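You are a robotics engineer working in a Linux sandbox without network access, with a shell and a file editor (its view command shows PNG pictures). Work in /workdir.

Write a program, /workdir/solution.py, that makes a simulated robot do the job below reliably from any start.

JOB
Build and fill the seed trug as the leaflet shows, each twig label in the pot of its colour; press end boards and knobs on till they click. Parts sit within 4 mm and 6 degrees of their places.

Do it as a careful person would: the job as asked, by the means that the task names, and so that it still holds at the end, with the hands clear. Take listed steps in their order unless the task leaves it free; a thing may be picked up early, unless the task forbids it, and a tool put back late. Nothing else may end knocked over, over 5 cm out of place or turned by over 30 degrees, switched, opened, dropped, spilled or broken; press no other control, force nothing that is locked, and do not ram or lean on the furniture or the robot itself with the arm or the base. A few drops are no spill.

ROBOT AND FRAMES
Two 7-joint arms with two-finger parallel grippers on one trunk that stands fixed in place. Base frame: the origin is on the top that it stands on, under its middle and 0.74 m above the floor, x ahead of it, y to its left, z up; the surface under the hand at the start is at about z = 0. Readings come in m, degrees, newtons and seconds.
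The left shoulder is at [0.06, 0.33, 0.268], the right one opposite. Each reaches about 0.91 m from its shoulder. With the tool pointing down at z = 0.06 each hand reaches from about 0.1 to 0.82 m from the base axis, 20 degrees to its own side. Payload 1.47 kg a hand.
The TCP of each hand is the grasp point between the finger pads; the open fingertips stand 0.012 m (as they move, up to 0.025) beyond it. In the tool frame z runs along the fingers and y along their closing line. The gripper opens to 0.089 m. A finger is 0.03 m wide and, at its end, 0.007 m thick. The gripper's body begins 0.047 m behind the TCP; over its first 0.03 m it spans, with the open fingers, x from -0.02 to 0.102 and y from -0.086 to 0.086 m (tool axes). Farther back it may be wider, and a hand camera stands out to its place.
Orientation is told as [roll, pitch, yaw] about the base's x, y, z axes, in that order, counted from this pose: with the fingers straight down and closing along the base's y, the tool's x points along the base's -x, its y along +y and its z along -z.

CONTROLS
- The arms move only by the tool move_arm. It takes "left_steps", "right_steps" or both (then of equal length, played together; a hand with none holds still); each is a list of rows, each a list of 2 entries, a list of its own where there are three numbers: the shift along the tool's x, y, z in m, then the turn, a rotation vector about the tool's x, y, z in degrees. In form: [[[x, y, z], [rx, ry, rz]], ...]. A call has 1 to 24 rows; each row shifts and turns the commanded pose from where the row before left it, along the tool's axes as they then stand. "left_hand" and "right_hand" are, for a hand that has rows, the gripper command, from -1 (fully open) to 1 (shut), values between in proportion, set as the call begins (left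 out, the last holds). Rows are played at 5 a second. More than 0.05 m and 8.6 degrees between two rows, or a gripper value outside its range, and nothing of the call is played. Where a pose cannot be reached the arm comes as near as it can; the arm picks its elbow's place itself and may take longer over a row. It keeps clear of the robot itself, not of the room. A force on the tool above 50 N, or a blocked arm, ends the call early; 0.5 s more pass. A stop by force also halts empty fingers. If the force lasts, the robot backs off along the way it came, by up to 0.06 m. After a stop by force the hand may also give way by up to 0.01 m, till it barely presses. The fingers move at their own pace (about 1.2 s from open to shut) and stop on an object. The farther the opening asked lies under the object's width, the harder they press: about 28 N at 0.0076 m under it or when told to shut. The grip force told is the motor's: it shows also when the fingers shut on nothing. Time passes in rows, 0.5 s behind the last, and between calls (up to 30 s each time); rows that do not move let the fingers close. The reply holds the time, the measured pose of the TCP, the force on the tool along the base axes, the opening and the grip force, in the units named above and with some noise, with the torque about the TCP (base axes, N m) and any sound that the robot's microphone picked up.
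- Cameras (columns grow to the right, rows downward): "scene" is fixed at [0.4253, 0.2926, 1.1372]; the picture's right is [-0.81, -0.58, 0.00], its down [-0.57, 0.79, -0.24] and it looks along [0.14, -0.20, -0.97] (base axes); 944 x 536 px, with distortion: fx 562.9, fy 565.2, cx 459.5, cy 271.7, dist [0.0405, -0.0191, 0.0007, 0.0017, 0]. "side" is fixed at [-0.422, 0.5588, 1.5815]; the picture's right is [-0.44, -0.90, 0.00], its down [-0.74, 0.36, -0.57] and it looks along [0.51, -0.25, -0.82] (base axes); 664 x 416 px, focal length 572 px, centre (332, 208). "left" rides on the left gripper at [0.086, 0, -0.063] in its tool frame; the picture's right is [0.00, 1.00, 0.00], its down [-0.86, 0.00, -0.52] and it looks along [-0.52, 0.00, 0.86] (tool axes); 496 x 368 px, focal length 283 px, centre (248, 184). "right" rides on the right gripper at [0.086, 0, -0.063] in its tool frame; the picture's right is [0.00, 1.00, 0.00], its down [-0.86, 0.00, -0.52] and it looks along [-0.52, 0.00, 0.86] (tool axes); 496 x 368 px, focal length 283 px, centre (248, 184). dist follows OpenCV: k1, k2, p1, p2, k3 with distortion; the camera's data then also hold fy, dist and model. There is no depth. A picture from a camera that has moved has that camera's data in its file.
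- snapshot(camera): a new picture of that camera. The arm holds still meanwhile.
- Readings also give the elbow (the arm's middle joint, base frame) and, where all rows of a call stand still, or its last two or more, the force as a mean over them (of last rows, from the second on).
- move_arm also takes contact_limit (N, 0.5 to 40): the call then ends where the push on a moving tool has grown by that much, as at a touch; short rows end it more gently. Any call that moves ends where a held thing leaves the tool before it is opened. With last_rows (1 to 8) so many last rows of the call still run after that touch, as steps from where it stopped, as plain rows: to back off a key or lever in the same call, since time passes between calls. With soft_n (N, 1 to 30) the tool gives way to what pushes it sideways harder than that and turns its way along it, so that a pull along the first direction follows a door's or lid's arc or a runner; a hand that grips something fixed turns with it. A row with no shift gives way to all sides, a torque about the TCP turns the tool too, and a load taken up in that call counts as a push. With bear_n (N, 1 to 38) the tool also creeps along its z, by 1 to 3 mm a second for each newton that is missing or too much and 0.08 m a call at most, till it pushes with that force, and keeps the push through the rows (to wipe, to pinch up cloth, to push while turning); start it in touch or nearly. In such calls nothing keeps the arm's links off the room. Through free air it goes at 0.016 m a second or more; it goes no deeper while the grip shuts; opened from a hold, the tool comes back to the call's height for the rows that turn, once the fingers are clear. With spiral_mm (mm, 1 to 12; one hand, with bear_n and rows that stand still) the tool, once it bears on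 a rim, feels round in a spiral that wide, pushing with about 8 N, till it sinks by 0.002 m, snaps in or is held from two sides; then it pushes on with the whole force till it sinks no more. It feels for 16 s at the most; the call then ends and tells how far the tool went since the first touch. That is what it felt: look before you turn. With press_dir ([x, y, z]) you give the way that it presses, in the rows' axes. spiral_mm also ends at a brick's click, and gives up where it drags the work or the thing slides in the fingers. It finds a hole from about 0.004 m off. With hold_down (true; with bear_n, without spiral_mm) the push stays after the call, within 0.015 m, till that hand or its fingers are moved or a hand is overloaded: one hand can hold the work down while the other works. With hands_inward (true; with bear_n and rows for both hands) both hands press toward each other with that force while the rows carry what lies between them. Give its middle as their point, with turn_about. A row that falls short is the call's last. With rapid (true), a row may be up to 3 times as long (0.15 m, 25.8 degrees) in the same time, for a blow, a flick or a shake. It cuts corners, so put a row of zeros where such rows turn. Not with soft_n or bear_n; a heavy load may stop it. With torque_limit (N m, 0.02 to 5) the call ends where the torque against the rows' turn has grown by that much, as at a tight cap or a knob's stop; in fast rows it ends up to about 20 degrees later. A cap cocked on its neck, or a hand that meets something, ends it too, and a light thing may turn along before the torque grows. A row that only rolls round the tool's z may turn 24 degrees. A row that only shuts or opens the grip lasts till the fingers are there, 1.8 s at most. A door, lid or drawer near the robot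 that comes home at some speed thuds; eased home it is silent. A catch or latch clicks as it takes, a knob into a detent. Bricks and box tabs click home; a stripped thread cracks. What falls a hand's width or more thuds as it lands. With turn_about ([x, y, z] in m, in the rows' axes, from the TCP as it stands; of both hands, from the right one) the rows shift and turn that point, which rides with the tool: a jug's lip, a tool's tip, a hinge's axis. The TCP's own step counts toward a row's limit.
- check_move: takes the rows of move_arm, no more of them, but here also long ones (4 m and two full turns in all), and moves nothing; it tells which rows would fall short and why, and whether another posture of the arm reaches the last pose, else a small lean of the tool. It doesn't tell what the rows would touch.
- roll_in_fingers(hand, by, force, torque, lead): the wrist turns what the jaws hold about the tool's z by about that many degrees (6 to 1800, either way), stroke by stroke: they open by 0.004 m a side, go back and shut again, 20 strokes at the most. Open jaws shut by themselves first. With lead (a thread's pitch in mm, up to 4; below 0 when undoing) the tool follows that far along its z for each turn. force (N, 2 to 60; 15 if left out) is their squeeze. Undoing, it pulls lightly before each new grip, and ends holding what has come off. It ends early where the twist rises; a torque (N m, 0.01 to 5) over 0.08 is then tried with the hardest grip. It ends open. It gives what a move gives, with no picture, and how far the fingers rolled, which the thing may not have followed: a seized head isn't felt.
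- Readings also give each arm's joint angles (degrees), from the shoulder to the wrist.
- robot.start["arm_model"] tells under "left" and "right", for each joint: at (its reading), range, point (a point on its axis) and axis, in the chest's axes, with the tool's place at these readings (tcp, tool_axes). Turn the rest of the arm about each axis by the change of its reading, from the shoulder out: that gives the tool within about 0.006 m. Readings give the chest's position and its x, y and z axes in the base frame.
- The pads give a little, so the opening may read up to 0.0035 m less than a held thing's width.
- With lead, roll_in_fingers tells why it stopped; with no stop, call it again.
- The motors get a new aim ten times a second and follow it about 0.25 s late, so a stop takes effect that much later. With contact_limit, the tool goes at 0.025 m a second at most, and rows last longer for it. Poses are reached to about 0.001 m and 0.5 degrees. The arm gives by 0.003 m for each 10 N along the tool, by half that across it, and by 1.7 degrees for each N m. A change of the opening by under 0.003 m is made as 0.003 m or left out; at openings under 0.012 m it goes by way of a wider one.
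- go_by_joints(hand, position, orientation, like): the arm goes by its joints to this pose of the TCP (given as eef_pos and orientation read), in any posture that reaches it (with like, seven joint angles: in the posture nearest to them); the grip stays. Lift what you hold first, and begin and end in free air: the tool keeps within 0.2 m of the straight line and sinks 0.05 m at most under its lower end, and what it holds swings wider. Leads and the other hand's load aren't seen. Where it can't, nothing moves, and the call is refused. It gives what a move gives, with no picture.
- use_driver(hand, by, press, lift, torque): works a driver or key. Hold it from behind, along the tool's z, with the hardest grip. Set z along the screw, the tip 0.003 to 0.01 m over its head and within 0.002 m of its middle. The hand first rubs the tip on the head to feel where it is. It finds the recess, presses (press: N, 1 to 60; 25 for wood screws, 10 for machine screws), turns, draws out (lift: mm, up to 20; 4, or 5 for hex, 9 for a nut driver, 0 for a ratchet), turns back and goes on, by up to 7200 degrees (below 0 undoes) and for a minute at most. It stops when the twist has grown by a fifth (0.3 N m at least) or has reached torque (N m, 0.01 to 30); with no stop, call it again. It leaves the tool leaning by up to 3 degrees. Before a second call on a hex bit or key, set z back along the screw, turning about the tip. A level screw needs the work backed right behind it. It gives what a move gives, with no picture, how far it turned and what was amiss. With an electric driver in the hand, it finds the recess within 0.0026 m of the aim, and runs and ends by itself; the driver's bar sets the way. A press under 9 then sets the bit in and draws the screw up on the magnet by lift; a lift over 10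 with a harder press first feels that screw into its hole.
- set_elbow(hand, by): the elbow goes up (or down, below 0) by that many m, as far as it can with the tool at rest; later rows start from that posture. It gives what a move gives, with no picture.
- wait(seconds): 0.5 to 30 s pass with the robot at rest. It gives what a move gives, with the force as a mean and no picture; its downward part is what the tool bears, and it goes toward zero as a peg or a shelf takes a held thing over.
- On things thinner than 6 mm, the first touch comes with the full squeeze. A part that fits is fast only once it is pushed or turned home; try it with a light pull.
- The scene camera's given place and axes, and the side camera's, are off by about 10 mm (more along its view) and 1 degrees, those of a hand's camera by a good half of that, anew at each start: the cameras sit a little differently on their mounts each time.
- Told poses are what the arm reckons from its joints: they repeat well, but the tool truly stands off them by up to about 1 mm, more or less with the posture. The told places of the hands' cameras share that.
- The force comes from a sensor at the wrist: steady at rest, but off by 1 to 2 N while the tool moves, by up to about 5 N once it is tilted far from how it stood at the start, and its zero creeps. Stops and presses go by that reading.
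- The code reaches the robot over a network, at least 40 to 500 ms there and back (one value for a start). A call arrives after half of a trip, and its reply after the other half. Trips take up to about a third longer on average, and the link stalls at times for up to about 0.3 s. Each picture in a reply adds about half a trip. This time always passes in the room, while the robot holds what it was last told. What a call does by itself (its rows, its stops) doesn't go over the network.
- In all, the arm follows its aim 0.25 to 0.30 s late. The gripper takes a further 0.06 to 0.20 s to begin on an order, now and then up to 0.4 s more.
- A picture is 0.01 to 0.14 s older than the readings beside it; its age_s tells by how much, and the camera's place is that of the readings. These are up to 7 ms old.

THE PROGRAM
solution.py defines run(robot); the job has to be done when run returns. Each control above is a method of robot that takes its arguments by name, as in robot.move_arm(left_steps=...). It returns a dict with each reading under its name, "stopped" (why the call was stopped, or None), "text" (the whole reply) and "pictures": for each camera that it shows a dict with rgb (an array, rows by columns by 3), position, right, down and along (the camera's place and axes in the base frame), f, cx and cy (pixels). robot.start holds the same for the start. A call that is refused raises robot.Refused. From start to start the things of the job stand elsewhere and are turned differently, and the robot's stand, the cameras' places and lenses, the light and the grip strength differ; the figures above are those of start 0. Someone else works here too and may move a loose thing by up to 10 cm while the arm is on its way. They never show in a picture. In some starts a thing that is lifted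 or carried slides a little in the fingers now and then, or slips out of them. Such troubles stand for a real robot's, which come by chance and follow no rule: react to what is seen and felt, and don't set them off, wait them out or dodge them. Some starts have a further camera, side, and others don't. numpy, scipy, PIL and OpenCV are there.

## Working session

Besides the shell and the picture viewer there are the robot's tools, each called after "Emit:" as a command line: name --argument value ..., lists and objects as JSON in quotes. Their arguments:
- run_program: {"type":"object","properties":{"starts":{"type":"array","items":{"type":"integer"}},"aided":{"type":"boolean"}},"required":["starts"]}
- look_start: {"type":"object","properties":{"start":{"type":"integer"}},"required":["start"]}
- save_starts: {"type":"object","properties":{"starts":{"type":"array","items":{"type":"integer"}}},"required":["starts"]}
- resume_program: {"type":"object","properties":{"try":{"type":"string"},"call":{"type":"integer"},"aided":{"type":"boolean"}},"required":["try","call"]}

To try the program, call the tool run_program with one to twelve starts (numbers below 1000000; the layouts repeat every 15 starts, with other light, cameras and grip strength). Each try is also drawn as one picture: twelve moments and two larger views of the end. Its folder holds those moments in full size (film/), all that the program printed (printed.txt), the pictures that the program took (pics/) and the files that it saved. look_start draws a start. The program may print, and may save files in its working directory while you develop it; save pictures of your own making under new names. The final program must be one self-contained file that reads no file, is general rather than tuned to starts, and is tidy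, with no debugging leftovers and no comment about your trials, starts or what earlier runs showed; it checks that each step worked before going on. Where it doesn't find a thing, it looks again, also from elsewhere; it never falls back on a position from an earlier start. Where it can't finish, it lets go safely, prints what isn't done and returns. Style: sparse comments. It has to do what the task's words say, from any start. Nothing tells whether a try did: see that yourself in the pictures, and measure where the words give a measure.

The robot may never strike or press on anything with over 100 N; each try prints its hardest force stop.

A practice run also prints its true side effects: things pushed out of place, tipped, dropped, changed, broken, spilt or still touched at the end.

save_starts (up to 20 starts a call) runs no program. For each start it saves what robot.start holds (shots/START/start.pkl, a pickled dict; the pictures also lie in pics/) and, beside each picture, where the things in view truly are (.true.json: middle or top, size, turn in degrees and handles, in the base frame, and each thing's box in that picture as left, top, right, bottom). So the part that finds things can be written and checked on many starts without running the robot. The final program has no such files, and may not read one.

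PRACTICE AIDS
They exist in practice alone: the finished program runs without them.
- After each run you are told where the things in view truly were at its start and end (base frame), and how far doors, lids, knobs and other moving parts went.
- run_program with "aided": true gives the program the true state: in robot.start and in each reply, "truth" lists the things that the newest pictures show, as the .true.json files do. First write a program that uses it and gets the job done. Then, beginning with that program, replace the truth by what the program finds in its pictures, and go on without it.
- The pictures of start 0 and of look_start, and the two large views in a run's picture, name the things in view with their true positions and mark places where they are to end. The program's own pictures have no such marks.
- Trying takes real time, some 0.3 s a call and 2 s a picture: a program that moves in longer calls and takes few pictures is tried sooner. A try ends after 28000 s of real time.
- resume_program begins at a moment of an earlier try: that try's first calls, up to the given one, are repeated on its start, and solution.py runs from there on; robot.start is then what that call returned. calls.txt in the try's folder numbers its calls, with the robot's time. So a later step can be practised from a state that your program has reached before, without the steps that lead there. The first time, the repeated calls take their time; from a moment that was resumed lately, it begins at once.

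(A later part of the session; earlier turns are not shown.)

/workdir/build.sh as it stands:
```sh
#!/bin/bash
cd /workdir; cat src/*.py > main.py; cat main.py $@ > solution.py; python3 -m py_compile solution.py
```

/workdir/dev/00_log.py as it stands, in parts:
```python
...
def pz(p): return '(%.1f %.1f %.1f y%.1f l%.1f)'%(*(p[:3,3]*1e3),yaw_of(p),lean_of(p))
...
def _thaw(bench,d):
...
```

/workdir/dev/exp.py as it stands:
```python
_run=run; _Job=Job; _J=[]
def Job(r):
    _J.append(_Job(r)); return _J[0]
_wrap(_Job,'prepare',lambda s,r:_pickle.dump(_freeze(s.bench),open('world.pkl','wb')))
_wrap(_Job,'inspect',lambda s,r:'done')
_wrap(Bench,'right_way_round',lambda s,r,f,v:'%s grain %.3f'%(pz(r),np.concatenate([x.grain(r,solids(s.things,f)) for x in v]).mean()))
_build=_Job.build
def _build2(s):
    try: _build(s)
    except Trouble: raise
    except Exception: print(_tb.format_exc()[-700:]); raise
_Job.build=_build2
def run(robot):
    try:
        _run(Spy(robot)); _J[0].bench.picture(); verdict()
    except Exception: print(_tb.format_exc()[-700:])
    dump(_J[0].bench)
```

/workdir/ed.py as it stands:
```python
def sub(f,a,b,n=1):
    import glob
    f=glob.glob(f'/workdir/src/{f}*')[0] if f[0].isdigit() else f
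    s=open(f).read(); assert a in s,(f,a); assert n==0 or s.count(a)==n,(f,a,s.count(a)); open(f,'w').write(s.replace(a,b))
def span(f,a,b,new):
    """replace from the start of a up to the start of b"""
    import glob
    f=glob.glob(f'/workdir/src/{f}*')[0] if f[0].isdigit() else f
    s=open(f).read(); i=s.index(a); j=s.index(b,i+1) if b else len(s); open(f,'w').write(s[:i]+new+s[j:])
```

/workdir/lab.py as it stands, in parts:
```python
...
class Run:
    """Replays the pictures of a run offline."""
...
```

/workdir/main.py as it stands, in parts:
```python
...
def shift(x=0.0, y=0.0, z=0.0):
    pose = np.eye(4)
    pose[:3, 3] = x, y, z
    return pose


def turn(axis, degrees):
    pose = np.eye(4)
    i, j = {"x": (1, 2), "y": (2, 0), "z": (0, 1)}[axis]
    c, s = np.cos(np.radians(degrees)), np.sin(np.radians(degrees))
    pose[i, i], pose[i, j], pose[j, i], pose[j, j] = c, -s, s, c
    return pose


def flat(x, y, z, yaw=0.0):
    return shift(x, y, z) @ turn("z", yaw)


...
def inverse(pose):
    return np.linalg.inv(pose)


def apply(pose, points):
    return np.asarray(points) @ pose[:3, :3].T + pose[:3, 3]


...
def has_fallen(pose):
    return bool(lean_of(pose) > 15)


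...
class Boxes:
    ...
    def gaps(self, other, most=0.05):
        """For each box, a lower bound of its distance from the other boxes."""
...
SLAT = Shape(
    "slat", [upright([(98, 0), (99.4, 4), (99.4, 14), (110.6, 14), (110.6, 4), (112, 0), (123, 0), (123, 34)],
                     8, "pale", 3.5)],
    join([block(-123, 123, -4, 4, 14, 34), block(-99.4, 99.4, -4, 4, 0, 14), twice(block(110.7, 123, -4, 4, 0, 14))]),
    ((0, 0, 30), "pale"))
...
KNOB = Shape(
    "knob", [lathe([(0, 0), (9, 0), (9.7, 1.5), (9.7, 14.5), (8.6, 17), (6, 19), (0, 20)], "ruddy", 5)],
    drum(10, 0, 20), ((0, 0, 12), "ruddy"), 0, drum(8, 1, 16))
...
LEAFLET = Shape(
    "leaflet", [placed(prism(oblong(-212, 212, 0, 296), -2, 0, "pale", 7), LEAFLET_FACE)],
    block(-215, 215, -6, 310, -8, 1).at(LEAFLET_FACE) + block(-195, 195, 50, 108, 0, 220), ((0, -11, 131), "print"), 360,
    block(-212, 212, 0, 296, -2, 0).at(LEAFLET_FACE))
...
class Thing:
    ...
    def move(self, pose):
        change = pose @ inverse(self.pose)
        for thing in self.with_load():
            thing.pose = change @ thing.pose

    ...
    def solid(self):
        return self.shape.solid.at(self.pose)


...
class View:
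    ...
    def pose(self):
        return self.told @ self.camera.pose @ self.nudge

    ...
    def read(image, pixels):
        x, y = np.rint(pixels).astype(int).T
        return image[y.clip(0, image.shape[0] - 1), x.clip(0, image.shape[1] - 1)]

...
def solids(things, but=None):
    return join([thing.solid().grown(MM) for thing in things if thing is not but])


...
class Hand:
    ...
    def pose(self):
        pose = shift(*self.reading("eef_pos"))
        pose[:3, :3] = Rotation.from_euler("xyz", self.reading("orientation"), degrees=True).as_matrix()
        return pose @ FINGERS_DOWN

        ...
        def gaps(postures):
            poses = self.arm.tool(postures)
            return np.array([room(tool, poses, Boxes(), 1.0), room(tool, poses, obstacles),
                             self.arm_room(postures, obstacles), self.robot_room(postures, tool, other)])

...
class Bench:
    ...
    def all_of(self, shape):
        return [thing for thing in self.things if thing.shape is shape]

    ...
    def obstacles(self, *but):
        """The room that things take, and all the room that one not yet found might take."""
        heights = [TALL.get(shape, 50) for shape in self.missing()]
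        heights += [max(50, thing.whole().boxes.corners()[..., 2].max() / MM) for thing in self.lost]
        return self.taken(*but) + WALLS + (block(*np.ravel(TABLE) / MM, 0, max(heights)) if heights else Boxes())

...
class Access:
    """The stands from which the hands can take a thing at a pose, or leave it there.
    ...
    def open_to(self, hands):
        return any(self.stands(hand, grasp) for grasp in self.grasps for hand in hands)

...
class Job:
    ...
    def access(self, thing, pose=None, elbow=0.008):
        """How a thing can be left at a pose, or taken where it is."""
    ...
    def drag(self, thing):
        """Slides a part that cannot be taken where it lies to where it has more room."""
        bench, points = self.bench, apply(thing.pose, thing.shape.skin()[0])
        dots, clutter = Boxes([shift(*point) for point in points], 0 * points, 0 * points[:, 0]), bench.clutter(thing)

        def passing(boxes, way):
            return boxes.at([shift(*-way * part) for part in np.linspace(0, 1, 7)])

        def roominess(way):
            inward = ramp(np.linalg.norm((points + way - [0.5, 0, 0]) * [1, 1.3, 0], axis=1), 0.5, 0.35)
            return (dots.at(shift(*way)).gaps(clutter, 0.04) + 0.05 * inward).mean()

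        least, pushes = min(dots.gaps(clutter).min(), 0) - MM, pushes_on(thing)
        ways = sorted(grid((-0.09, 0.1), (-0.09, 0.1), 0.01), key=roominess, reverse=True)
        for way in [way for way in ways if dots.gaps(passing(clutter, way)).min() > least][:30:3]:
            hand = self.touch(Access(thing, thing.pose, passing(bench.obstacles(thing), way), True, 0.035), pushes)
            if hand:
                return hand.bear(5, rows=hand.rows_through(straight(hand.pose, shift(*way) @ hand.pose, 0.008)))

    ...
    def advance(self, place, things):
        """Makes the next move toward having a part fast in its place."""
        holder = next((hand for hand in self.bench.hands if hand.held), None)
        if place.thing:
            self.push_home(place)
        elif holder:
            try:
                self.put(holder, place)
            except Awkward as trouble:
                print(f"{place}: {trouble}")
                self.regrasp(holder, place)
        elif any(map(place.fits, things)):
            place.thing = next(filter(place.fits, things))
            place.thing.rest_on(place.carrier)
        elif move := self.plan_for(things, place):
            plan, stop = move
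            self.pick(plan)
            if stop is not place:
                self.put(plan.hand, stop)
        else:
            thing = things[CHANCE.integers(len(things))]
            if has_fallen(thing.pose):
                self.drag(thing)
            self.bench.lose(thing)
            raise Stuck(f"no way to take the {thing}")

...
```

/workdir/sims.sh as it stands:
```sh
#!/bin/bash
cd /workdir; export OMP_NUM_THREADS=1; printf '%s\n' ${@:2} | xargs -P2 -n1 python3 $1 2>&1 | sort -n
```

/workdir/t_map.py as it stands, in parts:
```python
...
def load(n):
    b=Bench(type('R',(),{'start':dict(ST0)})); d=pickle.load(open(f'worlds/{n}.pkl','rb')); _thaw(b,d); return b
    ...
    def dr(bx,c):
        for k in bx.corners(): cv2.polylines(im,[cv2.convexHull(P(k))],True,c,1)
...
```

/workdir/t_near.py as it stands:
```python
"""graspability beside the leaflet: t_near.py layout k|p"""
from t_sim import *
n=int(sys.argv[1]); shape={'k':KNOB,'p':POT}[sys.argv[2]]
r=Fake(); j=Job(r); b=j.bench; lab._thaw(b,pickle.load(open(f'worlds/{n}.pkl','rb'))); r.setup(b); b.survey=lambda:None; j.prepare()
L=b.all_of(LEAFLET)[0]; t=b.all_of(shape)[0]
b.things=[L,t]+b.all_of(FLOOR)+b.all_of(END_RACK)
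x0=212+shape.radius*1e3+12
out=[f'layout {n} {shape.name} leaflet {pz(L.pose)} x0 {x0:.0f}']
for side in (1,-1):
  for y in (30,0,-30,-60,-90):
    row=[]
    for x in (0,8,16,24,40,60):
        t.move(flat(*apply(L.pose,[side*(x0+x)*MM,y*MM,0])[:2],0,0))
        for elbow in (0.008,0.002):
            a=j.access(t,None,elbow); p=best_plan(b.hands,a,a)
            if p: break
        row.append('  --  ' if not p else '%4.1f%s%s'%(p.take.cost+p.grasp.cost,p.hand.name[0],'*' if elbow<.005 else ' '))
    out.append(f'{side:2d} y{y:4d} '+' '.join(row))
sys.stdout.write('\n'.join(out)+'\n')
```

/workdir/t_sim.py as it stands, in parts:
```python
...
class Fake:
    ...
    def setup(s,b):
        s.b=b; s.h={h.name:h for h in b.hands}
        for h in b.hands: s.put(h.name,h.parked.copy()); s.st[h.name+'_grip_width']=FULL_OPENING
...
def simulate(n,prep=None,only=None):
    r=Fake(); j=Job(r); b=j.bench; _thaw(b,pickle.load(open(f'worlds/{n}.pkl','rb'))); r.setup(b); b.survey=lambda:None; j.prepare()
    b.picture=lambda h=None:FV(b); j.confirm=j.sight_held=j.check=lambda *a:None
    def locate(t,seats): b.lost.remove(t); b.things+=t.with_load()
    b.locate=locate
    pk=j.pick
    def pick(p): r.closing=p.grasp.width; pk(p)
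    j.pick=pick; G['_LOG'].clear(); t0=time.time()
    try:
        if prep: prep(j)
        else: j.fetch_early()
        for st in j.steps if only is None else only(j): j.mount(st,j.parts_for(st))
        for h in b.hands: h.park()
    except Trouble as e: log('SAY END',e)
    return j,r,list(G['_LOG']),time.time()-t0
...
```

```bash
cd /workdir && sed -i 's/^x0=212/b.missing=lambda:[]\nx0=212/' t_near.py; export OMP_NUM_THREADS=1; (python3 t_near.py 2 k; python3 t_near.py 8 k ) > /tmp/n1 & (python3 t_near.py 11 k; python3 t_near.py 11 p; python3 t_near.py 2 p) > /tmp/n2; wait; cat /tmp/n1 /tmp/n2
```

```text
layout 2 knob leaflet (475.8 -307.8 -0.2 y179.8 l0.2) x0 234
 1 y  30  6.7r  12.2l   6.5r   6.4r   4.9r   4.1r 
 1 y   0  8.2l   6.6l   5.3l   6.0l   6.1l   5.3l 
 1 y -30   --    7.7l   5.1l   2.7l   2.7l   2.7l 
 1 y -60   --    7.6l   3.4l   1.5l   1.0l   1.0l 
 1 y -90  2.9l   1.5l   1.5l   0.5l   0.5l   0.5l 
-1 y  30   --     --     --     --    7.9r   2.3r 
-1 y   0   --     --     --     --     --    2.6r 
-1 y -30   --     --     --    5.4r   6.1r   0.7r 
-1 y -60  3.4r   3.3r   2.8r   1.1r   1.1r   0.5r 
-1 y -90  2.2r   0.0r   0.0r   0.0r   0.2r   0.5r 
layout 8 knob leaflet (588.4 -302.7 -0.5 y-180.0 l0.1) x0 234
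 1 y  30  4.1l   2.0l   1.0l   1.0l   0.5l   0.5l 
 1 y   0  4.2l   2.9l   1.0l   1.0l   0.5l   0.0l 
 1 y -30 11.6l   1.0l   1.0l   0.7l   0.5l   0.0l 
 1 y -60  2.7l   0.5l   0.5l   0.0l   0.0l   0.0l 
 1 y -90  1.5l   0.0l   0.0l   0.0l   0.0l   0.0l 
-1 y  30   --     --     --     --     --     --  
-1 y   0   --     --     --     --     --     --  
-1 y -30   --     --     --     --     --     --  
-1 y -60   --     --     --     --     --     --  
-1 y -90   --     --    5.6r   3.6r   3.1r   5.6r 
layout 11 knob leaflet (413.0 294.1 0.0 y-0.0 l0.2) x0 234
 1 y  30   --    8.7l   3.9l   2.4l   1.9l   1.0l 
 1 y   0   --    6.2l   2.5l   2.0l   1.2l   1.0l 
 1 y -30   --    3.7l   2.5l   1.0l   0.5l   0.5l 
 1 y -60  3.6l   0.5l   0.5l   0.5l   0.5l   0.5l 
 1 y -90  1.6l   0.0l   0.0l   0.0l   0.0l   0.0l 
-1 y  30   --     --     --     --     --     --  
-1 y   0   --     --     --     --     --     --  
-1 y -30   --     --    8.7r   6.4r    --     --  
-1 y -60   --    8.7r   4.4r   2.7r   1.8r   1.5r 
-1 y -90  2.4r   1.6r   1.1r   0.5r   0.5r   1.0r 
layout 11 pot leaflet (413.0 294.1 0.0 y-0.0 l0.2) x0 247
 1 y  30  3.3l   3.0l   2.0l   2.2l   1.0l   1.0l 
 1 y   0  3.9l   2.4l   1.3l   0.5l   0.5l   0.5l 
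 1 y -30  1.3l   0.5l   0.5l   0.5l   0.5l   0.5l 
 1 y -60  0.0l   0.0l   0.0l   0.0l   0.0l   0.0l 
 1 y -90  0.0l   0.0l   0.0l   0.0l   0.0l   0.0l 
-1 y  30   --     --     --     --     --     --  
-1 y   0   --     --     --     --     --     --  
-1 y -30   --     --     --     --     --     --  
-1 y -60  6.0r   6.2l   4.1l   2.4r   3.4l   3.9l 
-1 y -90  1.8r   1.4r   1.0r   1.0r   1.3r   1.5r 
layout 2 pot leaflet (475.8 -307.8 -0.2 y179.8 l0.2) x0 247
 1 y  30 11.9r  13.8r  15.3r  10.5r   6.9r    --  
 1 y   0   --     --   12.6l  16.8l   4.8r    --  
 1 y -30   --    7.7l   4.0l   4.2r   3.7r   5.5r 
 1 y -60  9.8l   4.6l   2.0l   1.5l   1.5l   2.0l 
 1 y -90  0.5l   0.5l   0.5l   0.6l   1.0l   1.0l 
-1 y  30   --     --     --     --    6.8r   1.4r 
-1 y   0   --     --     --     --    8.9r   1.0r 
-1 y -30  3.9r   4.6r   2.0r   1.5r   1.5r   0.6r 
-1 y -60  0.0r   0.0r   0.0r   0.2r   0.5r   0.5r 
-1 y -90  0.0r   0.0r   0.1r   0.3r   0.5r   0.5r 
```

```bash
cd /workdir && cat t_hx.py | head -40; grep -n "def has_fallen" -A4 src/*.py; grep -n "drag" dev/00_log.py
```

```text
"""fallen parts in the kinematic sim"""
from t_sim import *
import lab
lab._wrap(Job,'meeting',lambda s,r,g,p:'SAY meet '+(f'{g.name[0]} {pz(r[1].take.part)} c{r[1].cost:.1f} d{apart(r[1].take.tool,g.arm.tool(r[0])[0])*1e3:.0f}' if r else 'NONE'))
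def case(n,what):
    def prep(j):
        b=j.bench; shape={'s':SLAT,'h':HANDLE,'e':END,'l':LABEL,'k':KNOB,'p':POT}[what[0]]
        k0=next(k for k,s in enumerate(j.steps) if s.shape is shape)
        for s in j.steps[:k0+(shape in(SLAT,END))]:
            t=j.parts_for(s)[0]; t.rest_on(s.carrier); t.move(s.pose); s.thing=t; s.loose=False
        j.todo=[s for s in j.steps if not s.thing][:1]; t=j.parts_for(j.todo[0])[0]; c=t.carrier; t.rest_on(None)
        if what=='srack': t.move(c.pose@shift(0,-.016,.0273)@turn('x',-109.6))
        elif what=='slean': t.move(c.pose@shift(0,-.008,.0145)@turn('x',-45))
        elif what[0]=='e' and what!='eflat':
            L=b.all_of(LEAFLET)[0]; sg=np.sign((L.pose[:3,3]-c.pose[:3,3])@c.pose[:3,1]); R=c.pose@turn('z',0 if sg>0 else 180)
            t.move({'eleaf':R@shift(0,.024,.0285)@turn('x',-51),'ecross':R@shift(0,-.068,.0145)@turn('x',-80),'eback':R@shift(0,-.01,.0285)@turn('x',75)}[what])
            sys.stdout.write(f'{n} {what} gaps %.0f\n'%(1e3*t.solid().gaps(solids(b.things,t)).min()))
        else:
            rest={'sflat':RESTS[SLAT][1],'sover':RESTS[SLAT][2],'hside':RESTS[HANDLE][1],'eflat':RESTS[END][0],'lflat':RESTS[LABEL][0],'kside':RESTS[KNOB][1],'kover':RESTS[KNOB][2],'pside':RESTS[POT][1],'pover':RESTS[POT][2]}[what]
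            rng=np.random.default_rng(n); ob=b.obstacles(t)+MAST+b.hands[0].arm.column+b.hands[1].arm.column
            for k in range(3000):
                p=flat(*(t.pose[:2,3]+rng.normal(size=2)*(.02+k*4e-5)),0,rng.uniform(0,360))@rest
                if gaps_at(shape.boxes,p,ob,.05)[0]>.025 and abs(shape.boxes.at(p).corners()[...,1]).max()<.42: break
            t.move(p)
        def loc(t,seats): b.lost.remove(t); b.things+=t.with_load()
        b.locate=loc
    j,r,L,dt=simulate(n,prep,lambda j:j.todo); report(f'{n} {what}',L,r,dt)
for a in sys.argv[1:]:
    n,w=a.split(':'); case(int(n),w)
src/10_geometry.py:77:def has_fallen(pose):
src/10_geometry.py-78-    return bool(lean_of(pose) > 15)
src/10_geometry.py-79-
src/10_geometry.py-80-
src/10_geometry.py-81-def apart(a, b):
```

```bash
cd /workdir && python3 - <<'E'
from ed import *
sub('80','''            if has_fallen(thing.pose):
                self.drag(thing)
''','''            if has_fallen(thing.pose) or not (thing.carrier or self.access(thing).open_to(self.bench.hands)):
                self.drag(thing)
''')
s=open('t_sim.py').read()
s=s.replace("    pk=j.pick\n","""    dr=j.drag
    def drag(t):
        tc=j.touch; got=[]
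        def touch(a,p):
            h=tc(a,p)
            if h: got.append((h,h.pose))
            return h
        j.touch=touch; dr(t); j.touch=tc
        if got: h,P=got[0]; d=(h.pose-P)[:3,3]*[1,1,0]; t.move(shift(*d)@t.pose); log('SAY dragged',(d*1e3).round())
        else: log('SAY no drag')
    j.drag=drag
    pk=j.pick
""")
open('t_sim.py','w').write(s)
E
./build.sh; ./sims.sh t_sim.py 108 118 119 123 | cut -c1-400
```

```text
Still running in the background as job /tmp/bash_jobs.1000/b422a51415b5 (pid 15171).
```

```bash
cat /tmp/bash_jobs.1000/b422a51415b5/stdout; ps aux | grep t_sim | head; which py-spy
```

```text
agent    15178  0.0  0.1   5260  4196 ?        S    02:03   0:00 /bin/bash ./sims.sh t_sim.py 108 118 119 123
agent    15181  0.0  0.0   3528  2416 ?        S    02:03   0:00 xargs -P2 -n1 python3 t_sim.py
agent    15523  0.0  0.0   4320  2696 ?        S    02:23   0:00 grep t_simwhich: no py-spy in (/usr/local/sbin:/usr/local/bin:/usr/sbin:/usr/bin:/sbin:/bin)
```

```bash
cat /tmp/bash_jobs.1000/b422a51415b5/stdout
```

```text
108: 330 calls 589s robot, 1100s cpu | SAY NO DRAG x4; SAY KNOB: NO WAY TO TAKE THE KNOB x4; SAY END GAVE UP ON THE KNOB
118: 339 calls 600s robot, 1145s cpu | SAY NO DRAG x4; SAY KNOB: NO WAY TO TAKE THE KNOB x4; SAY END GAVE UP ON THE KNOB
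119: 366 calls 637s robot, 126s cpu | SAY DRAGGED [-20.  90.  -0.]; SAY KNOB: NO WAY TO TAKE THE KNOB
123: 356 calls 633s robot, 1240s cpu | EXPLORE 7 CPU0.6; EXPLORE 17 CPU3.7; SAY NO DRAG x4; SAY KNOB: NO WAY TO TAKE THE KNOB x4; SAY END GAVE UP ON THE KNOB
```

```bash
cd /workdir && python3 - <<'E'
from ed import *
sub('80','''            hand = self.touch(Access(thing, thing.pose, passing(bench.obstacles(thing), way), True, 0.035), pushes)
''','''            access = Access(thing, thing.pose, passing(bench.obstacles(thing), way), True, 0.035)
            access.poses = access.poses[:1]
            hand = self.touch(access, pushes)
''')
E
./build.sh; cat lab.py | head -50; cat t_slide.py | head -30; grep -n "spot slat" runs/033_start4/log.txt runs/034_start13/log.txt | tr -s ' ' | cut -c1-140 | head -20
```

```text
import sys,time,json,glob,pickle,os
exec(open('/workdir/main.py').read()); exec(open('/workdir/dev/00_log.py').read())
from PIL import Image
from tools import load_cam,sheet
ST0=pickle.load(open('/workdir/shots/0/start.pkl','rb'))
def body_of(st,q=None):
    out=[MAST]
    for h in HANDS:
        arm=Arm(st['arm_model'][h],st['chest position'])
        j=st[h+'_joint angles'] if q is None else q[h]
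        out+=arm.links(j)+[arm.column,hand_boxes(FULL_OPENING).at(arm.tool(j))]
    return join(out)
def draw(view,things,S=1.0,crop=None,gamma=0.75,body=False):
    im=cv2.resize((255*(view.rgb/255)**gamma).astype(np.uint8),None,fx=S,fy=S,interpolation=cv2.INTER_CUBIC)
    if body:
        m=cv2.resize(view.free_of(view.body),im.shape[1::-1],interpolation=cv2.INTER_NEAREST)
        im[cv2.morphologyEx(m,cv2.MORPH_GRADIENT,np.ones((2,2)))>0]=(255,255,0)
    for t in things:
        e,o=view.visible_edges(t,solids(things,t))
        for u,k in zip((view.project(e['point'])+.5)*S-.5,o):
            cv2.circle(im,(int(round(u[0])),int(round(u[1]))),int(S>=1.9),(255,0,255) if k else (0,255,255),-1)
    if crop: im=im[max(0,int(crop[1]*S)):int(crop[3]*S),max(0,int(crop[0]*S)):int(crop[2]*S)]
    return im
class Run:
    """Replays the pictures of a run offline."""
    class Refused(Exception): pass
    def __init__(s,name):
        s.dir=glob.glob(f'/workdir/runs/{name}*')[0]; s.snaps,s.final=pickle.load(open(s.dir+'/snaps.pkl','rb')); s.start=ST0
        s.files=sorted(f for f in glob.glob(s.dir+'/pics/*.png') if not os.path.basename(f).startswith('000'))
        s.files.sort(key=lambda f:int(os.path.basename(f).split('_')[0])); s.calls=sorted(s.snaps); s.files=s.files[-len(s.calls):]; s.bench=Bench(s)
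    def snapshot(s,camera): return {'pictures':{camera:load_cam(s.files[s.calls.index(s.call)])}}
    def view(s,call,world=None):
        s.call=call; name,d=s.snaps[call]; b=s.bench
        if world!='keep': _thaw(b,d if world is None else s.final if world=='final' else s.snaps[world][1])
        b.state=d['state']
        return _pic(b,next((h for h in b.hands if h.name==name),None))
def residuals(pairs,things,round_=False,reach=2.5):
    """pairs: (view,thing). Prints the median outward miss (mm) of each edge."""
    G={}
    for v,t in pairs:
        e,o=v.visible_edges(t,solids(things,t))
        if not len(e): continue
        px,n,w=v.match(e,o,reach); d=np.linalg.norm(e['point']-v.eye,axis=1)
        m=((px-v.project(e['point']))*n).sum(1)*d/v.lens[0,0]*1e3; l=placed(e,inverse(t.pose))
        for q,al,f,oo,mm,ww,dd in zip(l['point']*1e3,l['along'],l['faces'],o,m,w,d):
            if ww<.3 or dd>.4: continue
            if round_: key=('ring' if abs(al[2])<.01 else 'side',round(float(q[2]),1),round(float(np.hypot(*q[:2])),1),'out' if oo else 'in')
            else: key=tuple('*' if abs(a)>.1 else str(round(abs(x) if i<2 else x,1)) for i,(x,a) in enumerate(zip(q,al)))+('out' if oo else 'in',)
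            G.setdefault(key,[]).append(mm)
    for k in sorted(G):
"""perturbs the belief at each HELD event and checks that sight_load finds the part again"""
from lab import *
import re,collections
def events(name):
    r=Run(name); L=open(r.dir+'/log.txt').read().split('\n'); out=[]
    for l in L:
        m=re.match(r' *(\d+) HELD (.*) slide \[(.*?)\] sup (\[\[.*?\]\])',l)
        if m:
            c=int(m[1]); sup=eval(m[4]); sl=[float(x) for x in m[3].replace('|','').split()]
            nxt=[k for k in r.calls if k>c][0]
            out.append((c,m[2],sl,sup,nxt))
    return r,out
def setup(r,c,n,nxt):
    views=[r.view(k) for k in range(c-n+1,c+1)]; b=r.bench; h=next(h for h in b.hands if h.held)
    d=r.snaps[nxt][1]
    # carrier as fitted
    b.notice(views)
    h.grasp=type('G',(),{})(); g=h.grip
    h.grasp.pose=inverse(g)
    return views,h,(d['held'][h.name][1] if h.name in d['held'] else None)
if __name__=='__main__':
    rng=np.random.default_rng(1); res=collections.defaultdict(list); t0=time.time(); n=0
    for name in sys.argv[1:]:
        r,ev=events(name)
        for c,nm,sl,sup,nxt in ev:
            if max(map(abs,sl))>2.6 or min(s[0] for s in sup)<.7 or rng.random()>.6: continue
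            views,h,g=setup(r,c,len(sup),nxt)
            if g is None: continue
            T=h.pose@g; pads=h.pose@shift(z=.012); t=h.held
            for drop,ang in ((0,0),(rng.uniform(3,8),0),(rng.uniform(8,20),rng.uniform(-8,8))):
runs/033_start4/log.txt:13: 8 spot slat n2 0.86 (215.6 -141.3 24.4 y-166.2 l127.7) None cpu6.1
runs/033_start4/log.txt:19: 13 spot slat n3 0.87 (215.7 -141.2 24.2 y-166.2 l127.2) None cpu7.4
runs/033_start4/log.txt:38: 29 spot slat n2 0.85 (218.9 -145.8 4.0 y11.3 l90.0) None cpu5.6
runs/033_start4/log.txt:43: 33 spot slat n3 0.80 (219.1 -145.5 4.0 y11.4 l90.0) None cpu6.9
runs/034_start13/log.txt:10: 6 spot slat n2 0.94 (283.4 14.3 4.0 y3.7 l90.0) None cpu6.2
runs/034_start13/log.txt:18: 13 spot slat n3 0.94 (282.7 14.1 4.0 y3.7 l90.0) None cpu7.3
runs/034_start13/log.txt:33: 24 spot slat n2 0.77 (244.0 2.7 9.5 y4.1 l105.0) None cpu6.3
runs/034_start13/log.txt:38: 28 spot slat n3 0.79 (244.3 3.7 4.0 y4.2 l90.0) None cpu6.8
```

```bash
cd /workdir && cat > t_drag.py <<'E'
from t_sim import *
for name,call in (('033_start4',13),('034_start13',13),('108',0),('118',0),('123',0)):
    r=Fake(); j=Job(r); b=j.bench
    if call:
        R=Run(name); c=[k for k in R.calls if k>call][0]; lab._thaw(b,R.snaps[c][1]); shape=SLAT
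        t=next(t for t in b.things+b.lost if t.shape is SLAT and has_fallen(t.pose))
        if t in b.lost: b.lost.remove(t); b.things.append(t)
        b.state=r.st
    else:
        lab._thaw(b,pickle.load(open(f'worlds/{name}.pkl','rb'))); L=b.all_of(LEAFLET)[0]
        t=max(b.all_of(KNOB),key=lambda k:apply(inverse(L.pose),k.pose[:3,3])[1])
    r.setup(b); r.closing=0; t0=time.time(); tc=j.touch; got=[]
    def touch(a,p):
        h=tc(a,p)
        if h: got.append((h,h.pose))
        return h
    j.touch=touch; j.drag(t)
    sys.stdout.write(f'{name} {pz(t.pose)} {[(h.name,pz(P),((h.pose-P)[:3,3]*1e3).round()) for h,P in got]} {time.time()-t0:.0f}s\n')
E
python3 t_drag.py
```

```text
Traceback (most recent call last):
  File "/workdir/t_drag.py", line 6, in <module>
    t=next(t for t in b.things+b.lost if t.shape is SLAT and has_fallen(t.pose))
StopIteration
```

```bash
cd /workdir && sed -i 's/c=\[k for k in R.calls if k>call\]\[0\]/c=[k for k in R.calls if k>call+2][0]/' t_drag.py && python3 - <<'E'
from lab import *
import lab
for name in ('033_start4','034_start13'):
    R=Run(name)
    for c in R.calls[:8]:
        d=R.snaps[c][1]; lab._thaw(R.bench,d); sys.stdout.write(f"{name} {c} {[pz(t.pose) for t in R.bench.things+R.bench.lost if t.shape is SLAT]}\n")
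E
```

```text
033_start4 5 ['(476.1 -38.4 15.7 y-179.0 l0.1)']
033_start4 8 ['(476.3 -38.3 15.6 y-178.9 l0.1)']
033_start4 13 ['(476.3 -38.3 15.6 y-178.9 l0.1)']
033_start4 27 ['(476.3 -38.3 15.6 y-178.9 l0.1)']
033_start4 29 ['(476.6 -38.1 15.6 y-179.0 l0.1)']
033_start4 33 ['(476.0 -38.3 15.6 y-178.8 l0.1)']
033_start4 39 ['(476.0 -38.3 15.6 y-178.8 l0.1)', '(219.1 -145.5 4.0 y-168.6 l90.0)']
033_start4 41 ['(476.6 -38.0 15.6 y-178.6 l0.1)', '(218.9 -145.5 3.9 y-168.7 l90.0)']
034_start13 4 ['(599.0 -58.8 15.4 y178.4 l0.0)']
034_start13 6 ['(599.0 -58.8 15.4 y178.4 l0.0)']
034_start13 13 ['(599.7 -58.4 15.4 y178.5 l0.0)']
034_start13 22 ['(599.7 -58.4 15.4 y178.5 l0.0)']
034_start13 24 ['(598.4 -58.6 15.4 y178.4 l0.0)']
034_start13 28 ['(598.4 -58.6 15.4 y178.4 l0.0)']
034_start13 35 ['(598.4 -58.6 15.4 y178.4 l0.0)', '(244.3 3.7 4.0 y-175.8 l90.0)']
034_start13 37 ['(598.4 -58.6 15.4 y178.4 l0.0)', '(244.2 3.5 4.0 y-175.8 l90.0)']
```

```bash
cd /workdir && python3 - <<'E'
s=open('t_drag.py').read()
a=s.index("        R=Run(name)"); b=s.index("        b.state=r.st")
s=s[:a]+"""        R=Run(name); lab._thaw(b,R.snaps[call][1]); t=[t for t in b.all_of(SLAT)][1]
        t.move(flat(.2157,-.1412,.0242,-166.2)@turn('x',127.2*SG) if call==39 else flat(.2827,.0141,.004,3.7)@turn('x',90*SG))
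        sys.stdout.write('gap %.1f\\n'%(1e3*t.solid().gaps(solids(b.things,t)).min()))
"""+s[b:]
s=s.replace("for name,call in (('033_start4',13),('034_start13',13),('108',0),('118',0),('123',0)):","for name,call,SG in (('033_start4',39,1),('033_start4',39,-1),('034_start13',35,1),('034_start13',35,-1),('108',0,0),('118',0,0),('123',0,0)):")
open('t_drag.py','w').write(s)
E
timeout 570 python3 t_drag.py
```

```text
gap -12.5
033_start4 (215.7 -141.2 24.2 y-166.2 l127.2) [('left', '(217.0 -128.7 48.1 y-140.0 l180.0)', array([ 90., -10.,  -0.]))] 6s
gap 12.9
033_start4 (215.7 -141.2 24.2 y-166.2 l127.2) [('left', '(222.7 -152.0 48.6 y-120.0 l180.0)', array([ 10., -10.,   0.]))] 5s
gap -1.6
034_start13 (282.7 14.1 4.0 y3.7 l90.0) [('left', '(280.5 -7.4 32.2 y-80.0 l165.0)', array([-20., -10.,   0.]))] 8s
gap -9.3
034_start13 (282.7 14.1 4.0 y3.7 l90.0) [] 13s
108 (249.6 -279.7 0.0 y1.2 l0.0) [] 10s
118 (267.1 -317.8 -0.0 y-2.9 l0.0) [] 10s
123 (647.8 304.4 -0.0 y175.0 l0.0) [] 9s
```

```bash
cd /workdir && rm -rf src_old5 && cp -r src src_old5 && ./build.sh dev/00_log.py dev/exp.py
```

```text
(no output)
```

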